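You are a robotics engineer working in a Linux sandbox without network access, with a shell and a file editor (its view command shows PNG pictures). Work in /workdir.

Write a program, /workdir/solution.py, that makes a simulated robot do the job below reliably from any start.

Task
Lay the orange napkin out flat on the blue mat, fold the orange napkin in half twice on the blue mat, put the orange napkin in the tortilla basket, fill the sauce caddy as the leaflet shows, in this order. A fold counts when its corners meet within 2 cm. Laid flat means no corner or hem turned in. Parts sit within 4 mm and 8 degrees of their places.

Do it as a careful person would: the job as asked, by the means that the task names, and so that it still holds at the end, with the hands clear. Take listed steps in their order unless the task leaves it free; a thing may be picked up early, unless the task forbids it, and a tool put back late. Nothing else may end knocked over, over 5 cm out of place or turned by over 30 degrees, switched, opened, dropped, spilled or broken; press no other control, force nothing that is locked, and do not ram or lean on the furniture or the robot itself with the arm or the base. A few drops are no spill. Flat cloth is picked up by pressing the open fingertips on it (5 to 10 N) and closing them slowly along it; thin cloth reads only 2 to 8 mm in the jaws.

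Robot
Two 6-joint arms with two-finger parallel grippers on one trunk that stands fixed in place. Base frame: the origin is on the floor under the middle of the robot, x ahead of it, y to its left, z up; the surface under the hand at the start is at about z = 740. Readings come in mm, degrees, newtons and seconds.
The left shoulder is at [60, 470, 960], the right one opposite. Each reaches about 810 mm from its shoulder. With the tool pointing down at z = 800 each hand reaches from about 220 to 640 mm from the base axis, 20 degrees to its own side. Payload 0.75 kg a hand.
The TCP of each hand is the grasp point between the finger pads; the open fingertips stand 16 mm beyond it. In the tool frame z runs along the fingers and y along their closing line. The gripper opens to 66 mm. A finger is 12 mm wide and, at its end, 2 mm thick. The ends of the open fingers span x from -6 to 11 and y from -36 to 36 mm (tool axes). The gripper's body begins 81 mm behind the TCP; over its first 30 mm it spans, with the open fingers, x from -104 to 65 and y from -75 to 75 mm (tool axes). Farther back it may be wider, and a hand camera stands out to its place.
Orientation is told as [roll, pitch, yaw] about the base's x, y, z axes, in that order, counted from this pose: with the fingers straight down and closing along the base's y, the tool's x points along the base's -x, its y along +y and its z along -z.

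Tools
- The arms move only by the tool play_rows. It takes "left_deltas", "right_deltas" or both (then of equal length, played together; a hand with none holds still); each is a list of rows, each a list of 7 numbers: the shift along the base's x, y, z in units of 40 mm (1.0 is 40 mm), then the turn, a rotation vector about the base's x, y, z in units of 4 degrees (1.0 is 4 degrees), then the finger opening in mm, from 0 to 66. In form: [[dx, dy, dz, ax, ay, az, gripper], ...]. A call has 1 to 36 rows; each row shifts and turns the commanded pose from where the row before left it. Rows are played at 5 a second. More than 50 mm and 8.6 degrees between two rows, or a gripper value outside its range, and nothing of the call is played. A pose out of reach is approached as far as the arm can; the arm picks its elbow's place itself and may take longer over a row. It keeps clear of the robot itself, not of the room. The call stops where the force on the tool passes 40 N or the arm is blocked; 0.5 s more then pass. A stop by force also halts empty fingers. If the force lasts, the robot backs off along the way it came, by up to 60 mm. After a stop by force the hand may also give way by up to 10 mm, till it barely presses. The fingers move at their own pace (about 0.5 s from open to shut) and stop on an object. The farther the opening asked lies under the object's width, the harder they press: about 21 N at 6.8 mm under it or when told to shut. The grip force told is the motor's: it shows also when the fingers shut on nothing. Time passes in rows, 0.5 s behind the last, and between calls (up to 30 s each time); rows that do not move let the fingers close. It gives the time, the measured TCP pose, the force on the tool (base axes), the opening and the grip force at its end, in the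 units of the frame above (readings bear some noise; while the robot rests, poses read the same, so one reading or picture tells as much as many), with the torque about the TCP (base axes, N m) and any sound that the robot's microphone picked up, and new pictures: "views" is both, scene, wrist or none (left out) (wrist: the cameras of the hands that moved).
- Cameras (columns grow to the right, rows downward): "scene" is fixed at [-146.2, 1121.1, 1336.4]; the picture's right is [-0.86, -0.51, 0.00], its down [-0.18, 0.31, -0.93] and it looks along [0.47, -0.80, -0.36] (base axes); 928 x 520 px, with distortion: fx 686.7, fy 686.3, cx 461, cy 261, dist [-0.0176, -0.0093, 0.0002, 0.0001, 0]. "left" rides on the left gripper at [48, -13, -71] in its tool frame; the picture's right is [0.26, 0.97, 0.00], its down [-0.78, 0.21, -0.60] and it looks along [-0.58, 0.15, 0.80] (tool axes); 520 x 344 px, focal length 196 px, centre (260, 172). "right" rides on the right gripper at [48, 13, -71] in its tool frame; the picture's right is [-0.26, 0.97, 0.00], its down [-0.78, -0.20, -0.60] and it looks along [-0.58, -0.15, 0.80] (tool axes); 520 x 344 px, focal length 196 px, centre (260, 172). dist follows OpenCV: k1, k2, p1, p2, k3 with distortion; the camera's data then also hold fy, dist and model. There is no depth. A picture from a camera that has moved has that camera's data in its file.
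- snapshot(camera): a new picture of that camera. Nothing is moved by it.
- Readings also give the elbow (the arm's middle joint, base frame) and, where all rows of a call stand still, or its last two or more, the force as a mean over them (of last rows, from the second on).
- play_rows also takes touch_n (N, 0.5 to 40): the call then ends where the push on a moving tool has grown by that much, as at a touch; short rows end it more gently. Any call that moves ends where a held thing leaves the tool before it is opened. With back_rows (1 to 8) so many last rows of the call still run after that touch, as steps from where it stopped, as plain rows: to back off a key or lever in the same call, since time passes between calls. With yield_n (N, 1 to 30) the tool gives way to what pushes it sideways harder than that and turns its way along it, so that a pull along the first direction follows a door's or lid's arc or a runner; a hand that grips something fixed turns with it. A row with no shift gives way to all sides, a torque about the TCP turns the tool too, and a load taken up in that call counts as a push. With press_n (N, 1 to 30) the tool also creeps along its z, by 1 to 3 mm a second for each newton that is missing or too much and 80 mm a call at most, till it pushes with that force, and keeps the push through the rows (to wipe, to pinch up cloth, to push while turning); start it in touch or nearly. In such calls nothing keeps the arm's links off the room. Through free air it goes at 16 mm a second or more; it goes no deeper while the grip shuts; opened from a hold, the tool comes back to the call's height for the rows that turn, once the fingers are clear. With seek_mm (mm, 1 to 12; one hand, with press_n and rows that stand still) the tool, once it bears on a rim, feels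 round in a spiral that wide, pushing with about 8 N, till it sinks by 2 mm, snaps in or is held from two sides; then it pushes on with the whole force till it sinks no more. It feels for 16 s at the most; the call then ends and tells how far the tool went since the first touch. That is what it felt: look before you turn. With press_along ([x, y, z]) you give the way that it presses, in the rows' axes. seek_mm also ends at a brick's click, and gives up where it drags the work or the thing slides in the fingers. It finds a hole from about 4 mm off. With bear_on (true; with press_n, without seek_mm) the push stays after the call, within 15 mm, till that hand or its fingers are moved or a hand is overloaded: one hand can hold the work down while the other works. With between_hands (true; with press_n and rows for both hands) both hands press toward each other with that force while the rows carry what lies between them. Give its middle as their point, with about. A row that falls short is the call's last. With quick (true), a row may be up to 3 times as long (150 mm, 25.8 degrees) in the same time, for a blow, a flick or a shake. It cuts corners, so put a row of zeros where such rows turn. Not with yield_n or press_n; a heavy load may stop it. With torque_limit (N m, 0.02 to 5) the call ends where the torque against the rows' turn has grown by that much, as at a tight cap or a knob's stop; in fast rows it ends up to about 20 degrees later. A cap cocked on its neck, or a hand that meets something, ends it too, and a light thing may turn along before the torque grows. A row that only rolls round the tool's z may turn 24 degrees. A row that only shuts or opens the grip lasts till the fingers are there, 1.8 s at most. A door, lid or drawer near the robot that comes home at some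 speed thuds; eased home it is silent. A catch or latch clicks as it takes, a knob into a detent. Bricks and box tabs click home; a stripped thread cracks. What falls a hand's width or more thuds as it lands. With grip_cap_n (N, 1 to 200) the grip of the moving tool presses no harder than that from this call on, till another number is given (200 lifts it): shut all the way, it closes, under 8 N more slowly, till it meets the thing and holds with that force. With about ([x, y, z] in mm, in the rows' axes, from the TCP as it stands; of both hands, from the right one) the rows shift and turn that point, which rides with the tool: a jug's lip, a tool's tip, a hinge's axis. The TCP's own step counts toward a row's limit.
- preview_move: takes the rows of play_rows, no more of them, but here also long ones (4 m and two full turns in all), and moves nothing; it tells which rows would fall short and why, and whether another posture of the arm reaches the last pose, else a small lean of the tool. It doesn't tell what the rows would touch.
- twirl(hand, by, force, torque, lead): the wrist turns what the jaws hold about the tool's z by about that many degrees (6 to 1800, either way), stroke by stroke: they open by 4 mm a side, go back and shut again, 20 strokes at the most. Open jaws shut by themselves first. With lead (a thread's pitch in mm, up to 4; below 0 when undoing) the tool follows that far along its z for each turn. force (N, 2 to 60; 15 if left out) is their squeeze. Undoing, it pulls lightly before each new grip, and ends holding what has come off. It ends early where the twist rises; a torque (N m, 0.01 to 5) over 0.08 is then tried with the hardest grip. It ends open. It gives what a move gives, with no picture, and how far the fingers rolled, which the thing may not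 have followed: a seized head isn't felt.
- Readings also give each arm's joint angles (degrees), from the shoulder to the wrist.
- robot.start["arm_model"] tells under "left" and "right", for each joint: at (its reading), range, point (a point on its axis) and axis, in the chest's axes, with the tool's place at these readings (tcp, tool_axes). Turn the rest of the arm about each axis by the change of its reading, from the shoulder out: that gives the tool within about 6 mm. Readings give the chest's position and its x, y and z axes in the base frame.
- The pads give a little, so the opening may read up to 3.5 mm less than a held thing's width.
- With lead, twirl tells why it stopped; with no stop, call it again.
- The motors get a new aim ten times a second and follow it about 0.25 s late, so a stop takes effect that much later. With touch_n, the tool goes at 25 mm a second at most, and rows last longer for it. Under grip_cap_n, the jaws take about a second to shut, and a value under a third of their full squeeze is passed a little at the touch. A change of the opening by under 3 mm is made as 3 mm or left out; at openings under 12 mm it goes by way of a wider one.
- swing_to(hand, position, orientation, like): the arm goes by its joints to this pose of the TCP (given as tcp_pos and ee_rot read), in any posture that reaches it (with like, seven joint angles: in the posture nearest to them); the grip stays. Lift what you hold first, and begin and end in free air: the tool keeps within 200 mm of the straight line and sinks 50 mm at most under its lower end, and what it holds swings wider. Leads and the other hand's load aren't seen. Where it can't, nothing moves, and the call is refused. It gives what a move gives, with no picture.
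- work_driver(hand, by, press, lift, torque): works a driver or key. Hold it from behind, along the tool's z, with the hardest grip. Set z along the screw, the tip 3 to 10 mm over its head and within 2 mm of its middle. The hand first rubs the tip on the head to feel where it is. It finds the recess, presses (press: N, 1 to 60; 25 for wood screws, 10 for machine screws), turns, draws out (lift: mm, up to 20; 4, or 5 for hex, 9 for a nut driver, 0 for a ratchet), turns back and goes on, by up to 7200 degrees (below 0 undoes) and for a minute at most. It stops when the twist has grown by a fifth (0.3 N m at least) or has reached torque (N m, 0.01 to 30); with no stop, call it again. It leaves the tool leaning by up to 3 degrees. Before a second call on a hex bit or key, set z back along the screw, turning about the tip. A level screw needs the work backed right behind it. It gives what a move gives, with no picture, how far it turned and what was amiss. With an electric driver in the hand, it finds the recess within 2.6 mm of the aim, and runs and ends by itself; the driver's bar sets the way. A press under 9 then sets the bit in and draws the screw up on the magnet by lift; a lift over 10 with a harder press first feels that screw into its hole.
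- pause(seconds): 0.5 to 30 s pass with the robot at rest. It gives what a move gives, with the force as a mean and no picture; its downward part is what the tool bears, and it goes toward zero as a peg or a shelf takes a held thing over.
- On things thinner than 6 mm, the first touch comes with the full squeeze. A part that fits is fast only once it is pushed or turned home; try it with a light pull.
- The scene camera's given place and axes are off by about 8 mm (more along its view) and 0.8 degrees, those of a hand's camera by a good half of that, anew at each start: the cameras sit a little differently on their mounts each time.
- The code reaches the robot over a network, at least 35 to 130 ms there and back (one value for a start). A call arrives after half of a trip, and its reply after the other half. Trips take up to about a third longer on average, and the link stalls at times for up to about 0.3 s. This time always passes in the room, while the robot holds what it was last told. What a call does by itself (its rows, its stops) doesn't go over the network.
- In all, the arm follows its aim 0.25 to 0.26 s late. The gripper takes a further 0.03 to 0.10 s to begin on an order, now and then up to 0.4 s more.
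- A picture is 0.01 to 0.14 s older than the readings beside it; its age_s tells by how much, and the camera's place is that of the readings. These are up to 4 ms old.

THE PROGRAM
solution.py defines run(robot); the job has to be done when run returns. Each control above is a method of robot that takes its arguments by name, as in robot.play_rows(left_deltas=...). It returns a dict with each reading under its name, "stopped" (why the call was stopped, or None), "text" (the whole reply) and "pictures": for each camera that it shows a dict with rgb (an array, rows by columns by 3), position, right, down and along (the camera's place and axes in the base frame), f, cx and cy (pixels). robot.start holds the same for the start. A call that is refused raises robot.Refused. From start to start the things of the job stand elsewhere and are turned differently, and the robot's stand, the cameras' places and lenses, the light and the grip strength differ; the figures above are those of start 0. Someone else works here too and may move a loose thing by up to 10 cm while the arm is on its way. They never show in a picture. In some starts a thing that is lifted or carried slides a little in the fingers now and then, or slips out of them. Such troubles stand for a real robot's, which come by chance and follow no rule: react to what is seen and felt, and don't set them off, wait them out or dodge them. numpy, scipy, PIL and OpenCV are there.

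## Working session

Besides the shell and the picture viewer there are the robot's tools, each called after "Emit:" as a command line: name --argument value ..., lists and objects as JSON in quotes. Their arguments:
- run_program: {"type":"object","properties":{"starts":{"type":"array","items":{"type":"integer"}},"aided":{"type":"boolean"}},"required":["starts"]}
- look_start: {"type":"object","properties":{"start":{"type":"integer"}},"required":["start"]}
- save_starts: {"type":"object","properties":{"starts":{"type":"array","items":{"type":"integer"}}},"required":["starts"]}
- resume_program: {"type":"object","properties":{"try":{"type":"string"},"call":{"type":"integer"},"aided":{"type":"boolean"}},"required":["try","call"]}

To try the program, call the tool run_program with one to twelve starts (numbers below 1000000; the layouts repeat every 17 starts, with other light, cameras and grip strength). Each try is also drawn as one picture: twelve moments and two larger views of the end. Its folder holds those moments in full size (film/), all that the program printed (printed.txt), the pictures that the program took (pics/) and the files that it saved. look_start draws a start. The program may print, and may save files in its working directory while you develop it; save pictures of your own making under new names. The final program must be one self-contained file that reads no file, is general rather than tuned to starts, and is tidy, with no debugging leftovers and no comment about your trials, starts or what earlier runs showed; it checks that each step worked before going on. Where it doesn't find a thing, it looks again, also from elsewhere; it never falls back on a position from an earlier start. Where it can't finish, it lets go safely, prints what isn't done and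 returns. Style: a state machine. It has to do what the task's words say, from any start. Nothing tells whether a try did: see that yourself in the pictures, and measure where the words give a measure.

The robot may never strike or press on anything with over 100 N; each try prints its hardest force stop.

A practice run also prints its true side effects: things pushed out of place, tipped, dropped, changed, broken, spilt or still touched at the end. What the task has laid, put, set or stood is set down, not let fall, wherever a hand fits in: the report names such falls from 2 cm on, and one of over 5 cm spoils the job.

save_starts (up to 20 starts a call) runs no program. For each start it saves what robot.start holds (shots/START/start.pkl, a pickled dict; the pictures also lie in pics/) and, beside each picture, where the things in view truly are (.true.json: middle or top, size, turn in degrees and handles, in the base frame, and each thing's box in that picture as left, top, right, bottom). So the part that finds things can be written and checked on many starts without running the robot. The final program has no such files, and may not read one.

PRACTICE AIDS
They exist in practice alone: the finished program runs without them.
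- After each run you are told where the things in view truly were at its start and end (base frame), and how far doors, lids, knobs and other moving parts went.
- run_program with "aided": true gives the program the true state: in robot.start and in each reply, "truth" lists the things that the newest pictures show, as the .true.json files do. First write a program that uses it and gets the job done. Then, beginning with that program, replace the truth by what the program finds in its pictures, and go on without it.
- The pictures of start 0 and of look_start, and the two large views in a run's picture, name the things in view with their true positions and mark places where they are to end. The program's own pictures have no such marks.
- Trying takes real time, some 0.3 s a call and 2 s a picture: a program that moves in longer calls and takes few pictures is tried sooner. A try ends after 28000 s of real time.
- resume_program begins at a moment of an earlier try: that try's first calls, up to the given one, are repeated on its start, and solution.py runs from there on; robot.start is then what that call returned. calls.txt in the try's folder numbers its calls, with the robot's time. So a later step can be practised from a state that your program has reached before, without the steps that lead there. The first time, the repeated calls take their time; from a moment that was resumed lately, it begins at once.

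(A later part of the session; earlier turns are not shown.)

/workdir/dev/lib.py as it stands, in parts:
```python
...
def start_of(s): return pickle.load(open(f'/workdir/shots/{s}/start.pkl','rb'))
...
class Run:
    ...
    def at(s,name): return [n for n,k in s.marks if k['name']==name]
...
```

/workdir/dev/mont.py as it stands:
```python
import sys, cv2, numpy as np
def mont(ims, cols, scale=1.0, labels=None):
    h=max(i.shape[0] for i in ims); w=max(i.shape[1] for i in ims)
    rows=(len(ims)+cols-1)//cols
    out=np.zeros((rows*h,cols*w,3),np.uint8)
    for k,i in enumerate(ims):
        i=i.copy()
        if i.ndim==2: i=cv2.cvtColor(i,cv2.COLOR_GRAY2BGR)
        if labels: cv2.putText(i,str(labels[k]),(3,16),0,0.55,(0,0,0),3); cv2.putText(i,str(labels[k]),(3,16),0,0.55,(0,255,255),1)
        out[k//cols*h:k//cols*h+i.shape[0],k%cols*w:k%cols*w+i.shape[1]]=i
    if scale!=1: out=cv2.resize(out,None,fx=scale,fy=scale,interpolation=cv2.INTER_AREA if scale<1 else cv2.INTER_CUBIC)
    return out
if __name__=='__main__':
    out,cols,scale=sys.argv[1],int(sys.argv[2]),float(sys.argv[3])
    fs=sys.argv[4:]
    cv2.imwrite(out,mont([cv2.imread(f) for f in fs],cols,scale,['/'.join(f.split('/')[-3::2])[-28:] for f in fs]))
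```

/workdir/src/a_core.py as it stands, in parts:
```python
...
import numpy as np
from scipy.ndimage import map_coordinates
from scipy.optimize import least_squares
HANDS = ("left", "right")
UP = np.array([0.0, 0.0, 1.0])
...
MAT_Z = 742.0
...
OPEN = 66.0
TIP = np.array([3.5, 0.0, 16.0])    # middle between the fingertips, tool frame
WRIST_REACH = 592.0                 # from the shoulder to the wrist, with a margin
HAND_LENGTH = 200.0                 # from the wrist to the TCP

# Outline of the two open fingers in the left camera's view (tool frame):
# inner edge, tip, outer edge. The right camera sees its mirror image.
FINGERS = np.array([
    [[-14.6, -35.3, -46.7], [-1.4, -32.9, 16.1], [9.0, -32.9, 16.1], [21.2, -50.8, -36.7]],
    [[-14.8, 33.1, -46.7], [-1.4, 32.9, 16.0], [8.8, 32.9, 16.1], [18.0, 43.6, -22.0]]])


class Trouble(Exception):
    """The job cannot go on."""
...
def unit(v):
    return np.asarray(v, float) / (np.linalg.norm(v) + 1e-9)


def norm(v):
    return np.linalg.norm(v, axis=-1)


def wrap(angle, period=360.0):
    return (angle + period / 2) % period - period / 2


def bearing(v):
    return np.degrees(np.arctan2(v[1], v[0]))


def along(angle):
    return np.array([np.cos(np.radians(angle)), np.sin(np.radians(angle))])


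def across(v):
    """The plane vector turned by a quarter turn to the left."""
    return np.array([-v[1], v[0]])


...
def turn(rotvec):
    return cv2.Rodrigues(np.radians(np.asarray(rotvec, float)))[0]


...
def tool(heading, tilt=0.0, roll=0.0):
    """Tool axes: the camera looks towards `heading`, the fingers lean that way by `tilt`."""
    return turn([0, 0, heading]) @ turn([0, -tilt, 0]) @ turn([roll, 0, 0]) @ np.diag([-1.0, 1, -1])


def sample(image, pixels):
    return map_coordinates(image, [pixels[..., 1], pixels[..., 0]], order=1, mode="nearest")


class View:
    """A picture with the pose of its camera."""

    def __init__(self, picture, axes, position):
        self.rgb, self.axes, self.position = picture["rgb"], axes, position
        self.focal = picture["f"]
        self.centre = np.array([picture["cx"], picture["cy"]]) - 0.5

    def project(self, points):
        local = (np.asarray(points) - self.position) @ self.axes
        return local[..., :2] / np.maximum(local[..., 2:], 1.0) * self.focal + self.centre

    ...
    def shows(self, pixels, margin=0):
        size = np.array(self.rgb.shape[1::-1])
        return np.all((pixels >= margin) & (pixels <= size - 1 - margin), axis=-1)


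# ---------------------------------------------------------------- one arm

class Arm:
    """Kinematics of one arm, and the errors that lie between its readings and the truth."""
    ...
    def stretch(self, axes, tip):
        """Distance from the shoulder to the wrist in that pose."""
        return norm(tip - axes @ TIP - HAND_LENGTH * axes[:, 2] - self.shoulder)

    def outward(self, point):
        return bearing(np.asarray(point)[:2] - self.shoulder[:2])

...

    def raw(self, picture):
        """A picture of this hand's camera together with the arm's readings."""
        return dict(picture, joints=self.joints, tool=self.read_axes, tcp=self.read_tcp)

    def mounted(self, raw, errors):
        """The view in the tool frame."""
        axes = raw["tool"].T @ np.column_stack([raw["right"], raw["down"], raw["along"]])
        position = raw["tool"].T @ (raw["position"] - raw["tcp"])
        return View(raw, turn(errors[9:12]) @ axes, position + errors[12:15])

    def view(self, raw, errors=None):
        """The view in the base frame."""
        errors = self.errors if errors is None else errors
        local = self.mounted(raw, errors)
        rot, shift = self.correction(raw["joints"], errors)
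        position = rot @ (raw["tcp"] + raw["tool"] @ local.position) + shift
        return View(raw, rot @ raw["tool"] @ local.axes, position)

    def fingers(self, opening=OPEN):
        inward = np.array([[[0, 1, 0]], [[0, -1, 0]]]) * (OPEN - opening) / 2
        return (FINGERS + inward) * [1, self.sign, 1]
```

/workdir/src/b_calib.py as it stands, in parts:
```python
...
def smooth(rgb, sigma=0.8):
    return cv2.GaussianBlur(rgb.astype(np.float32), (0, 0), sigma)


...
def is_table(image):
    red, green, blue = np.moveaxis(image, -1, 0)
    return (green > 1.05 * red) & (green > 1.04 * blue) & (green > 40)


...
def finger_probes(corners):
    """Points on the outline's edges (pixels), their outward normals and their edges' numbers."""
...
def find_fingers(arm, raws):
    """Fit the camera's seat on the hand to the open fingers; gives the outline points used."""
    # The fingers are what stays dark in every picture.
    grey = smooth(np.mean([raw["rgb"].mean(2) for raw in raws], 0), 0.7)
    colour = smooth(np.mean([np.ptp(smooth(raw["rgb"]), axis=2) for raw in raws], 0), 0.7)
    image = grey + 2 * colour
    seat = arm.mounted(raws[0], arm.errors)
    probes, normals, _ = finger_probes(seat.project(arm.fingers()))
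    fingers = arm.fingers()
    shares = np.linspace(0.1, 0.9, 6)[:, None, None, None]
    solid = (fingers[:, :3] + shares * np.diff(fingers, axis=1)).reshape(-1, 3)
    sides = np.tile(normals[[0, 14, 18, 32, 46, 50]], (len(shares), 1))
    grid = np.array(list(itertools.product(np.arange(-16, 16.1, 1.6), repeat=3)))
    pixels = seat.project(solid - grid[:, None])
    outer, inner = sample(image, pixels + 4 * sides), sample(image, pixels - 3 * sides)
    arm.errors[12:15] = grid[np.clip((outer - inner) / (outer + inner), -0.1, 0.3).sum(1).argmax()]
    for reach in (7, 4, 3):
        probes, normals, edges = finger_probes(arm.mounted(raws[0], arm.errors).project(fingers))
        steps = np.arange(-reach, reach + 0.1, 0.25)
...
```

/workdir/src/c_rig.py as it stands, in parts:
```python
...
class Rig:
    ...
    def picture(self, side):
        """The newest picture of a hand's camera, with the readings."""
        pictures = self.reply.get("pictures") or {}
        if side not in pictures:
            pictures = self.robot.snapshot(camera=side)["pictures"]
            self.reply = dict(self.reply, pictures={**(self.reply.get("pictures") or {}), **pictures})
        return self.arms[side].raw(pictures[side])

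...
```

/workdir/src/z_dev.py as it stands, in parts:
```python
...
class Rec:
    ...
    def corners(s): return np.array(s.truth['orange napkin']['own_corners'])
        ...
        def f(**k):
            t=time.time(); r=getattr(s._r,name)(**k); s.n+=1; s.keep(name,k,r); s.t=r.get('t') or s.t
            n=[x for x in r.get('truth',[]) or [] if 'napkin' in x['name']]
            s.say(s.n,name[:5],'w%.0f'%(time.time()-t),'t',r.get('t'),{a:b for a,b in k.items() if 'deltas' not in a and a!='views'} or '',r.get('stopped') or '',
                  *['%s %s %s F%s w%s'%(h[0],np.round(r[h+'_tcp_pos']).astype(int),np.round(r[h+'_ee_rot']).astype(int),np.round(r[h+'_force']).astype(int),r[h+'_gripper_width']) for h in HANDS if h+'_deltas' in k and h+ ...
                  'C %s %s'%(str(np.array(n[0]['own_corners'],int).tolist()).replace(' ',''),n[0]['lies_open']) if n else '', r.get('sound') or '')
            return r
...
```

View /workdir/tmp/a.png

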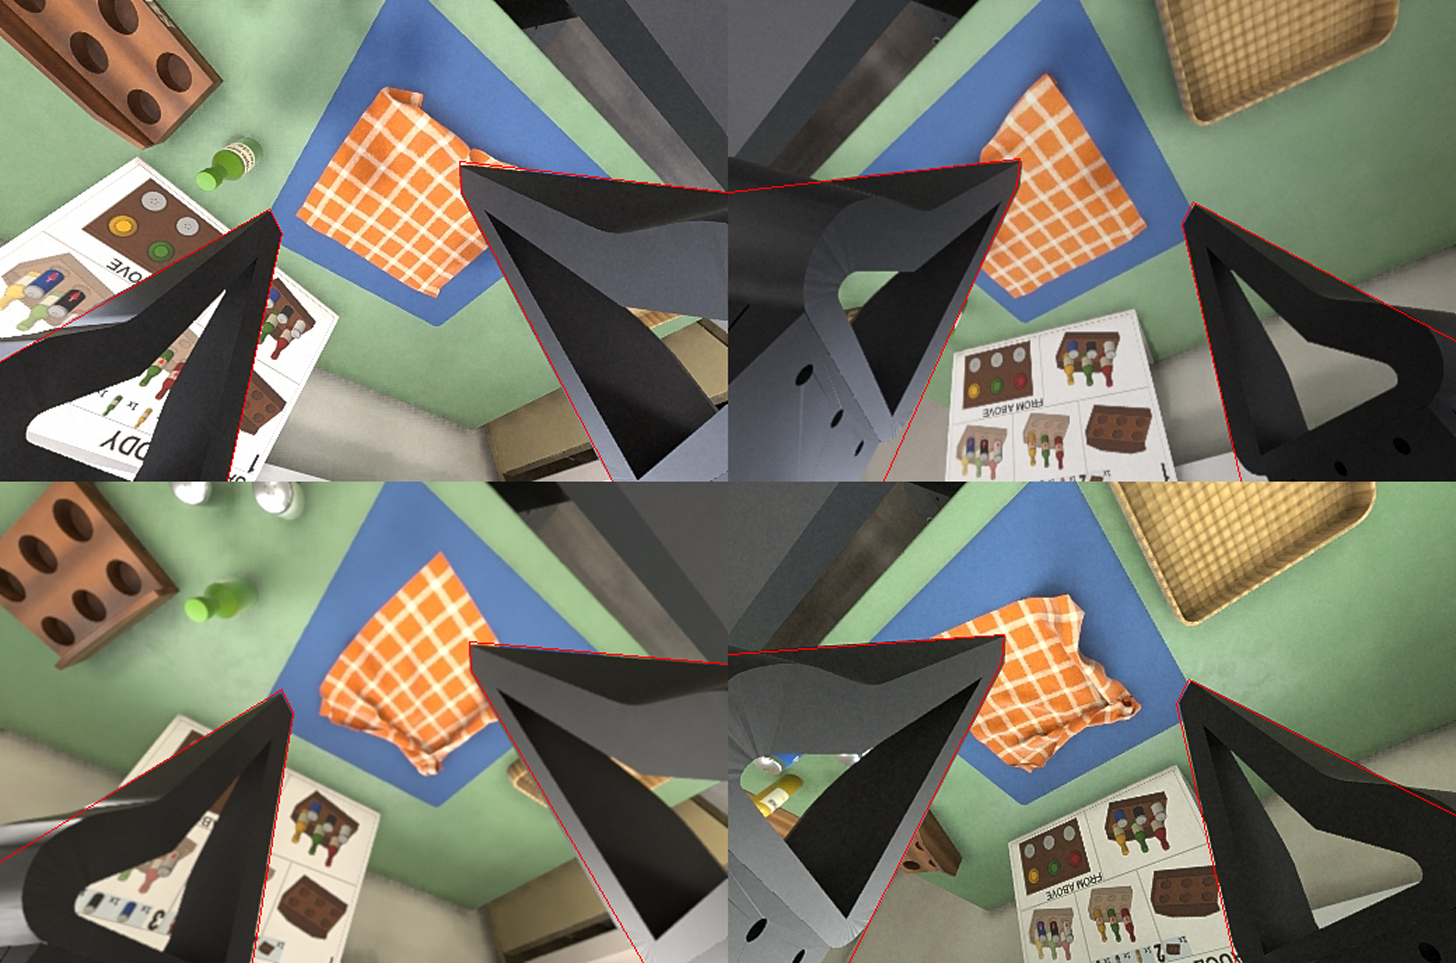

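```bash
cd /workdir; cat > dev/t6.py <<'E'
exec(open('/workdir/dev/lib.py').read())
st=start_of(0); A={h:Arm(h,st) for h in HANDS}
def mask(a,v):
    m=np.ones((344,520),np.uint8)
    for p in v.project(a.fingers()):
        q=np.array([p[1]+(p[0]-p[1])*6,p[1],p[2],p[2]+(p[3]-p[2])*9]); cv2.fillPoly(m,[q.astype(np.int32)],0)
    return cv2.erode(m,np.ones((9,9)),borderValue=0)
a=A['left']; raw=a.raw(st['pictures']['left']); loc=a.mounted(raw,a.errors); M=mask(a,loc)
X,Y=np.meshgrid(np.arange(-200,201,20),np.arange(-200,201,20),indexing='ij'); P=np.stack([X+445,Y,X*0+742],-1).reshape(-1,3).astype(float)
def cover(tip,ax):
    v=View(raw,ax@loc.axes,tip-ax@TIP+ax@loc.position)
    px=v.project(P); ok=v.shows(px); q=np.clip(px,0,[519,343]).astype(int); ok&=M[q[:,1],q[:,0]]>0
    d1=v.project(P+[1,0,0])-px; d2=v.project(P+[0,1,0])-px
    s=np.linalg.svd(np.stack([d1,d2],-1),compute_uv=False)[:,1]
    return ok*s
res=[]
for x in range(260,560,40):
 for y in range(150,400,40):
  for z in range(950,1250,50):
   for h in range(-180,60,15):
    for t in range(-45,46,10):
     ax=tool(h,t); tip=np.array([x,y,z],float)
     if a.stretch(ax,tip+[0,-45,0])>585: continue
     if abs(wrap(h-a.outward(tip)))>110: continue
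     c=cover(tip,ax).reshape(21,21); u=np.maximum(c,c[:,::-1]); inner=c[2:-2,2:-2]
     res.append((np.minimum(u,.5).mean()+0.5*np.minimum(inner,.45).mean(),(u>0).mean(),(inner>0).mean(),(c>0).mean(),np.percentile(u[u>0],10) if u.any() else 0,x,y,z,h,t))
res.sort(reverse=True)
np.set_printoptions(precision=2)
for r in res[:25]: print(np.array(r))
print()
for r in [r for r in res if r[1]>.995][:10]: print(np.array(r))
E
time python3 dev/t6.py
```

```text
[   0.66    0.98    0.85    0.79    0.42  260.    150.   1000.   -165.    -35.  ]
[   0.66    0.97    0.83    0.76    0.46  260.    150.    950.   -165.    -35.  ]
[   0.66    0.98    0.79    0.76    0.47  300.    150.   1000.   -150.    -25.  ]
[   0.66    0.99    0.81    0.8     0.47  340.    150.   1000.   -135.    -15.  ]
[   0.66    0.98    0.79    0.79    0.48  380.    150.   1000.   -150.    -25.  ]
[   0.66    0.98    0.79    0.78    0.49  340.    150.   1000.   -150.    -25.  ]
[   0.66    0.99    0.82    0.78    0.42  380.    150.   1000.   -150.    -15.  ]
[   0.66    0.98    0.8     0.75    0.45  460.    190.   1000.     45.    -45.  ]
[   0.66    0.99    0.75    0.69    0.47  420.    190.   1050.     45.    -35.  ]
[   0.66    1.      0.79    0.73    0.42  300.    150.   1000.   -150.    -15.  ]
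[   0.66    0.99    0.8     0.76    0.43  340.    150.   1000.   -150.    -15.  ]
[   0.66    0.98    0.8     0.75    0.42  260.    150.   1000.   -150.    -25.  ]
[   0.65    0.98    0.79    0.79    0.47  420.    150.   1000.   -150.    -25.  ]
[   0.65    0.99    0.81    0.78    0.45  300.    150.   1000.   -135.    -15.  ]
[   0.65    0.99    0.87    0.78    0.42  260.    150.   1050.   -165.    -25.  ]
[   0.65    0.99    0.81    0.8     0.45  380.    150.   1000.   -135.    -15.  ]
[   0.65    0.99    0.83    0.8     0.42  420.    150.   1000.   -150.    -15.  ]
[   0.65    1.      0.84    0.8     0.4   340.    150.   1050.   -150.    -15.  ]
[   0.65    0.97    0.78    0.74    0.45  380.    150.    950.   -150.    -15.  ]
[   0.65    1.      0.86    0.83    0.39  380.    150.   1050.   -150.    -15.  ]
[   0.65    0.98    0.76    0.68    0.45  460.    230.   1000.     45.    -45.  ]
[   0.65    0.97    0.8     0.76    0.44  420.    150.    950.   -150.    -15.  ]
[   0.65    1.      0.81    0.75    0.39  380.    150.   1000.   -150.     -5.  ]
[   0.65    0.95    0.81    0.72    0.46  260.    150.   1000.   -165.    -25.  ]
[   0.65    1.      0.83    0.77    0.39  300.    150.   1050.   -150.    -15.  ]

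[   0.66    1.      0.79    0.73    0.42  300.    150.   1000.   -150.    -15.  ]
[   0.65    1.      0.84    0.8     0.4   340.    150.   1050.   -150.    -15.  ]
[   0.65    1.      0.86    0.83    0.39  380.    150.   1050.   -150.    -15.  ]
[   0.65    1.      0.81    0.75    0.39  380.    150.   1000.   -150.     -5.  ]
[   0.65    1.      0.83    0.77    0.39  300.    150.   1050.   -150.    -15.  ]
[   0.64    1.      0.84    0.83    0.43  340.    150.   1050.   -135.    -15.  ]
[   0.64    1.      0.85    0.78    0.38  420.    150.   1000.   -150.     -5.  ]
[   0.64    1.      0.81    0.82    0.44  340.    150.   1050.   -150.    -25.  ]
[   0.64    1.      0.81    0.8     0.44  300.    150.   1050.   -150.    -25.  ]
[   0.64    1.      0.83    0.82    0.42  300.    150.   1050.   -135.    -15.  ]
real	0m11.969s
user	0m12.115s
sys	0m0.052s
```

```bash
cd /workdir; sed -i 's/>110: continue/>55: continue/; s/range(-180,60,15)/range(-120,30,10)/; s/range(-45,46,10)/range(-45,46,7)/' dev/t6.py; python3 dev/t6.py
```

```text
[   0.65    0.99    0.89    0.85    0.42  380.    150.   1000.   -100.      4.  ]
[   0.64    1.      0.85    0.84    0.41  340.    150.   1000.   -100.      4.  ]
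[   0.64    1.      0.92    0.88    0.4   380.    150.   1050.   -100.      4.  ]
[   0.64    0.98    0.85    0.82    0.43  380.    150.    950.   -100.      4.  ]
[   0.64    0.97    0.87    0.85    0.43  380.    150.   1000.   -100.     -3.  ]
[   0.64    0.96    0.83    0.71    0.42  260.    150.   1000.    -40.    -31.  ]
[   0.64    0.98    0.81    0.8     0.43  340.    150.    950.   -100.      4.  ]
[   0.63    1.      0.96    0.88    0.37  380.    150.   1050.    -90.      4.  ]
[   0.63    1.      0.88    0.87    0.39  340.    150.   1050.   -100.      4.  ]
[   0.63    1.      0.81    0.82    0.4   300.    150.   1000.   -100.      4.  ]
[   0.63    0.99    0.9     0.87    0.4   380.    150.   1050.   -100.     -3.  ]
[   0.63    0.98    0.98    0.88    0.37  380.    230.   1050.    -90.    -31.  ]
[  0.63   0.93   0.86   0.78   0.39 380.   190.   950.   -90.   -24.  ]
[   0.63    0.98    0.82    0.82    0.42  340.    150.   1000.   -100.     -3.  ]
[   0.63    0.95    0.83    0.81    0.45  380.    150.    950.   -100.     -3.  ]
[   0.63    0.96    0.91    0.84    0.4   380.    150.   1000.    -90.      4.  ]
[   0.63    0.98    0.78    0.78    0.42  260.    150.   1000.   -110.     -3.  ]
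[   0.63    0.96    0.9     0.82    0.36  380.    190.   1000.    -90.    -24.  ]
[   0.63    0.99    0.94    0.84    0.34  380.    230.   1000.    -90.    -24.  ]
[   0.62    0.94    0.9     0.83    0.42  420.    150.   1000.    -90.      4.  ]
[   0.62    0.94    0.82    0.7     0.42  260.    190.   1000.    -50.    -31.  ]
[   0.62    0.95    0.78    0.79    0.45  340.    150.    950.   -100.     -3.  ]
[   0.62    1.      0.9     0.84    0.33  340.    150.   1000.    -90.     11.  ]
[   0.62    0.98    0.92    0.83    0.25  380.    150.   1000.   -100.     11.  ]
[   0.62    0.98    0.92    0.83    0.33  380.    150.   1000.    -90.     11.  ]

[   0.64    1.      0.85    0.84    0.41  340.    150.   1000.   -100.      4.  ]
[   0.64    1.      0.92    0.88    0.4   380.    150.   1050.   -100.      4.  ]
[   0.63    1.      0.96    0.88    0.37  380.    150.   1050.    -90.      4.  ]
[   0.63    1.      0.88    0.87    0.39  340.    150.   1050.   -100.      4.  ]
[   0.63    1.      0.81    0.82    0.4   300.    150.   1000.   -100.      4.  ]
[   0.62    1.      0.9     0.84    0.33  340.    150.   1000.    -90.     11.  ]
[   0.62    1.      0.85    0.85    0.38  300.    150.   1050.   -100.      4.  ]
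[   0.62    1.      0.85    0.85    0.39  340.    150.   1050.   -100.     -3.  ]
[   0.62    1.      0.82    0.82    0.39  260.    150.   1050.   -110.     -3.  ]
[   0.62    1.      0.91    0.88    0.36  340.    150.   1050.    -90.      4.  ]
```

```bash
cd /workdir; python3 - <<'E'
import re
s=open('src/a_core.py').read()
s=s.replace('''    def __init__(self, picture, axes, position):
        self.rgb, self.axes, self.position = picture["rgb"], axes, position
        self.focal = picture["f"]
        self.centre = np.array([picture["cx"], picture["cy"]]) - 0.5
''','''    def __init__(self, picture, axes, position):
        self.rgb, self.axes, self.position = picture["rgb"], axes, position
        self.focal = picture["f"]
        self.centre = np.array([picture["cx"], picture["cy"]]) - 0.5
        self.free = np.ones(self.rgb.shape[:2], np.uint8)    # not hidden by the fingers
''')
s=s.replace('''        return np.all((pixels >= margin) & (pixels <= size - 1 - margin), axis=-1)
''','''        return np.all((pixels >= margin) & (pixels <= size - 1 - margin), axis=-1)

    def sees(self, pixels):
        return self.shows(pixels, 1) & (sample(self.free, pixels) > 0)
''')
s=s.replace('''        return dict(picture, joints=self.joints, tool=self.read_axes, tcp=self.read_tcp)''','''        return dict(picture, joints=self.joints, tool=self.read_axes, tcp=self.read_tcp,
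                    width=self.width)''')
s=s.replace('''        return View(raw, rot @ raw["tool"] @ local.axes, position)
''','''        view = View(raw, rot @ raw["tool"] @ local.axes, position)
        for root, inner, outer, back in local.project(self.fingers(raw["width"])):
            outline = [inner + 6 * (root - inner), inner, outer, outer + 9 * (back - outer)]
            cv2.fillPoly(view.free, [np.int32(outline)], 0)
        view.free = cv2.erode(view.free, np.ones((7, 7)))
        return view
''')
s=s.replace('''    def raw(self, picture):''','''    def leaned(self, tip, heading, least=0.0):
        """Tool axes with that heading, leaning away from the shoulder no more than needed."""
        sideways = at(-across(along(self.outward(tip))), 0)
        for lean in np.arange(least, 75, 1.5):
            axes = turn(lean * sideways) @ tool(heading)
            if self.stretch(axes, tip) <= WRIST_REACH:
                return axes
        raise Trouble(f"the {self.side} hand cannot reach {np.round(tip)}")

    def balls(self, axes, tip, opening=OPEN):
        """Centres and radii of balls that cover the hand and the forearm."""
        hand = np.vstack([BODY, FINGER + [0, opening / 2, 0, 0],
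                          FINGER * [1, -1, 1, 1] - [0, opening / 2, 0, 0]])
        tcp = tip - axes @ TIP
        wrist = tcp - HAND_LENGTH * axes[:, 2]
        span = wrist - self.shoulder
        rise = np.sqrt(max(LINK_LENGTH ** 2 - span @ span / 4, 0))
        elbow = wrist - span / 2 + rise * unit(np.cross(np.cross(span, UP), span))
        forearm = np.linspace(wrist, elbow, 8)
        return np.vstack([tcp + hand[:, :3] @ axes.T, forearm]), np.r_[hand[:, 3], [40.0] * 8]

    def raw(self, picture):''')
s=s.replace('''HAND_LENGTH = 200.0                 # from the wrist to the TCP
''','''HAND_LENGTH = 200.0                 # from the wrist to the TCP
LINK_LENGTH = 305.0                 # upper arm and forearm

# Balls (x, y, z in the tool frame, radius) that cover the hand's body and one shut finger.
BODY = np.array([[x, y, -96, 15] for x in np.linspace(-91, 52, 7) for y in np.linspace(-62, 62, 6)]
                + [[48, 0, -75, 22], [0, 0, -135, 45], [0, 0, -168, 42]])
FINGER = np.array([[3, 2, 11, 5], [3, 4, -3, 8], [3, 7, -20, 12], [3, 11, -42, 18], [0, 16, -66, 22]])
''')
open('src/a_core.py','w').write(s)
s=open('src/b_calib.py').read()
s=s.replace('''    probes, normals, _ = finger_probes(seat.project(arm.fingers()))
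    fingers = arm.fingers()
''','''    fingers = arm.fingers()
    normals = finger_probes(seat.project(fingers))[1]
''')
open('src/b_calib.py','w').write(s)
E
cat > src/e_sheet.py <<'E'


# ---------------------------------------------------------------- the napkin as it lies

CELL = 2.0          # size of a cell of the top view
FIRST_STRIPE = 26.0  # from a hem to the middle of the first pale stripe


class Sheet:
    """The napkin seen from above: its outline, and which parts of that are true hems."""

    def __init__(self, views, centre, half=280.0, z=MAT_Z + 1.5):
        steps = np.arange(-half, half + 1, CELL)
        self.origin = np.asarray(centre[:2]) - half
        grid = np.stack(np.meshgrid(steps + centre[0], steps + centre[1], [z]), -1)[:, :, 0]
        warmth, pale, weight = [], [], []
        for view in views:
            pixels = view.project(grid)
            image = balanced(view)
            red, green, blue = (sample(image[..., c], pixels) + 3 for c in range(3))
            sharpness = norm(view.project(grid + [1, 0, 0]) - pixels) * norm(
                view.project(grid + [0, 1, 0]) - pixels)
            weight.append(view.sees(pixels) * (red + green + blue > 110) * sharpness ** 2)
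            warmth.append(np.minimum((red - blue) / (red + blue) + 0.12,
                                     (red - green) / (red + green) + 0.035))
            pale.append(np.minimum(green / red, 1))
        weight = np.array(weight)
        self.known = weight.sum(0) > 0
        self.pale = (weight * pale).sum(0) / (weight.sum(0) + 1e-12)
        warmth = np.where(weight > 0, warmth, 1).min(0)
        self.mask = self.largest_piece(self.known & (warmth > 0))
        self.area = self.mask.sum() * CELL ** 2
        if self.area > 0:
            self.middle = self.place(np.argwhere(self.mask)[:, ::-1].mean(0))
            self.trace()

    def place(self, cells):
        return self.origin + CELL * np.asarray(cells)

    def read(self, image, points):
        return sample(image.astype(np.float32), (points - self.origin) / CELL)

    def largest_piece(self, cloth):
        """The piece with the most orange and pale in it, with its holes filled."""
        cloth = cv2.morphologyEx(cloth.astype(np.uint8), cv2.MORPH_OPEN, np.ones((2, 2)))
        count, labels = cv2.connectedComponents(cloth)
        orange = np.bincount(labels[self.pale < 0.62], minlength=count)
        orange[0] = 0
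        mask = np.zeros_like(cloth)
        if orange.max() * CELL ** 2 > 2500:
            piece = (labels == orange.argmax()).astype(np.uint8)
            cv2.drawContours(mask, cv2.findContours(piece, cv2.RETR_EXTERNAL, 1)[0], -1, 1, -1)
        return mask

    def trace(self):
        """The outline at even steps, anticlockwise; its bends, hems and tips."""
        fine = cv2.resize(cv2.GaussianBlur(self.mask * 255, (0, 0), 0.8), None, fx=2, fy=2)
        contour = max(cv2.findContours((fine > 127).astype(np.uint8), cv2.RETR_EXTERNAL, 1)[0], key=len)
        points = self.place((contour[::-1, 0] - 0.5) / 2)
        points = gaussian_filter1d(points, 1.5, axis=0, mode="wrap")
        way = np.r_[0, np.cumsum(norm(np.diff(points, axis=0)))]
        even = np.arange(0, way[-1], CELL)
        self.outline = np.column_stack([np.interp(even, way, part) for part in points.T])
        ahead = np.roll(self.outline, -12, 0) - self.outline
        behind = self.outline - np.roll(self.outline, 12, 0)
        self.bend = wrap(bearing(ahead.T) - bearing(behind.T))
        self.hem = self.find_hems()
        peaks = (self.bend == maximum_filter1d(self.bend, 21, mode="wrap")) & (self.bend > 28)
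        self.tips = np.flatnonzero(peaks)

    def find_hems(self):
        """A hem has a stripe running beside it at the right distance; a crease mostly has not."""
        tangent = np.roll(self.outline, -7, 0) - np.roll(self.outline, 7, 0)
        tangent /= norm(tangent)[:, None] + 1e-9
        inward = across(tangent.T).T
        depths = np.arange(8, 46, 2.0)
        points = (self.outline[:, None, None] + depths[:, None, None] * inward[:, None, None]
                  + np.linspace(-14, 14, 8)[:, None] * tangent[:, None, None])
        profile = np.percentile(self.read(self.pale, points), 30, axis=2)
        inside = self.read(self.mask, points).mean((1, 2)) > 0.8
        off = np.abs(depths - FIRST_STRIPE)
        dark, light = np.percentile(self.pale[self.mask > 0], [20, 92])
        stripe = profile[:, off <= 3].max(1) - np.maximum(
            profile[:, (off >= 10) & (depths < FIRST_STRIPE)].mean(1),
            profile[:, (off >= 10) & (depths > FIRST_STRIPE)].mean(1))
        hem = inside & (stripe > 0.45 * (light - dark))
        return median_filter(hem.astype(np.uint8), 11, mode="wrap") > 0


def balanced(view):
    """The picture with the camera's colour cast taken out, judged by the green table."""
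    image = view.rgb.astype(np.float32)
    table = is_table(smooth(view.rgb)) & (view.free > 0) & (image.max(2) < 250)
    if table.sum() < 2000:
        return image
    colour = np.median(image[table], 0)
    return image * TABLE_COLOUR * colour[1] / colour


TABLE_COLOUR = np.array([0.82, 1.0, 0.77], np.float32)
E
sed -i 's/^from scipy.ndimage import map_coordinates/from scipy.ndimage import gaussian_filter1d, map_coordinates, maximum_filter1d, median_filter/' src/a_core.py
cat >> dev/lib.py <<'E'
def draw_sheet(sh,views,corners=None,res=1.4,half=250,extra=None):
    c=sh.origin+ (sh.mask.shape[0]-1)*CELL/2
    acc=0;W=0
    X,Y=np.meshgrid(np.arange(c[0]+half,c[0]-half,-res),np.arange(c[1]+half,c[1]-half,-res),indexing='ij'); G=np.stack([X,Y,X*0+743.5],-1)
    for v in views:
        px=v.project(G); w=v.sees(px)*(norm(v.project(G+[1,0,0])-px)*norm(v.project(G+[0,1,0])-px))**4; px=px.astype(np.float32)
        acc=acc+w[...,None]*cv2.remap(np.ascontiguousarray(v.rgb[...,::-1]),px[...,0],px[...,1],cv2.INTER_LINEAR); W=W+w
    im=(acc/(W[...,None]+1e-15)).astype(np.uint8); f=lambda p:(int(round((c[1]+half-p[1])/res)),int(round((c[0]+half-p[0])/res)))
    if sh.area:
        for p,h in zip(sh.outline,sh.hem): cv2.circle(im,f(p),1 if h else 0,(0,255,0) if h else (0,0,0),-1)
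        for i in sh.tips: cv2.circle(im,f(sh.outline[i]),2,(255,255,0),-1)
    if corners is not None:
        for p in corners: cv2.circle(im,f(p),4,(0,0,255),1)
    for p in (extra if extra is not None else []): cv2.drawMarker(im,f(p),(255,0,255),cv2.MARKER_CROSS,12,2)
    return im
E
cat > dev/t4.py <<'E'
exec(open('/workdir/dev/lib.py').read())
import time
ims=[]
for s in (9,8,5,11):
    r=Run(f'004_start{s}')
    ks=[k for k in r.raws if k[1] in HANDS][-2:]
    V=[r.view(*k) for k in ks]; t=time.time(); sh=Sheet(V,r.mat); print(time.time()-t,sh.area)
    ims.append(draw_sheet(sh,V,r.corners[ks[0][0]],res=1.1))
    ims.append(cv2.resize((np.clip(sh.pale*255,0,255).astype(np.uint8)).T[::-1,::-1],(455,455)))
    if sh.area: print(np.percentile(sh.pale[sh.mask>0],[5,20,50,80,92]).round(2).tolist())
cv2.imwrite('tmp/a.png',mont(ims,4))
E
python3 dev/t4.py
```

```text
0.07447481155395508 72756.0
[0.56, 0.62, 0.71, 0.87, 0.93]
0.0638132095336914 60880.0
[0.55, 0.6, 0.69, 0.85, 0.93]
0.06255030632019043 41600.0
[0.54, 0.57, 0.66, 0.76, 0.81]
0.05831408500671387 0.0
```

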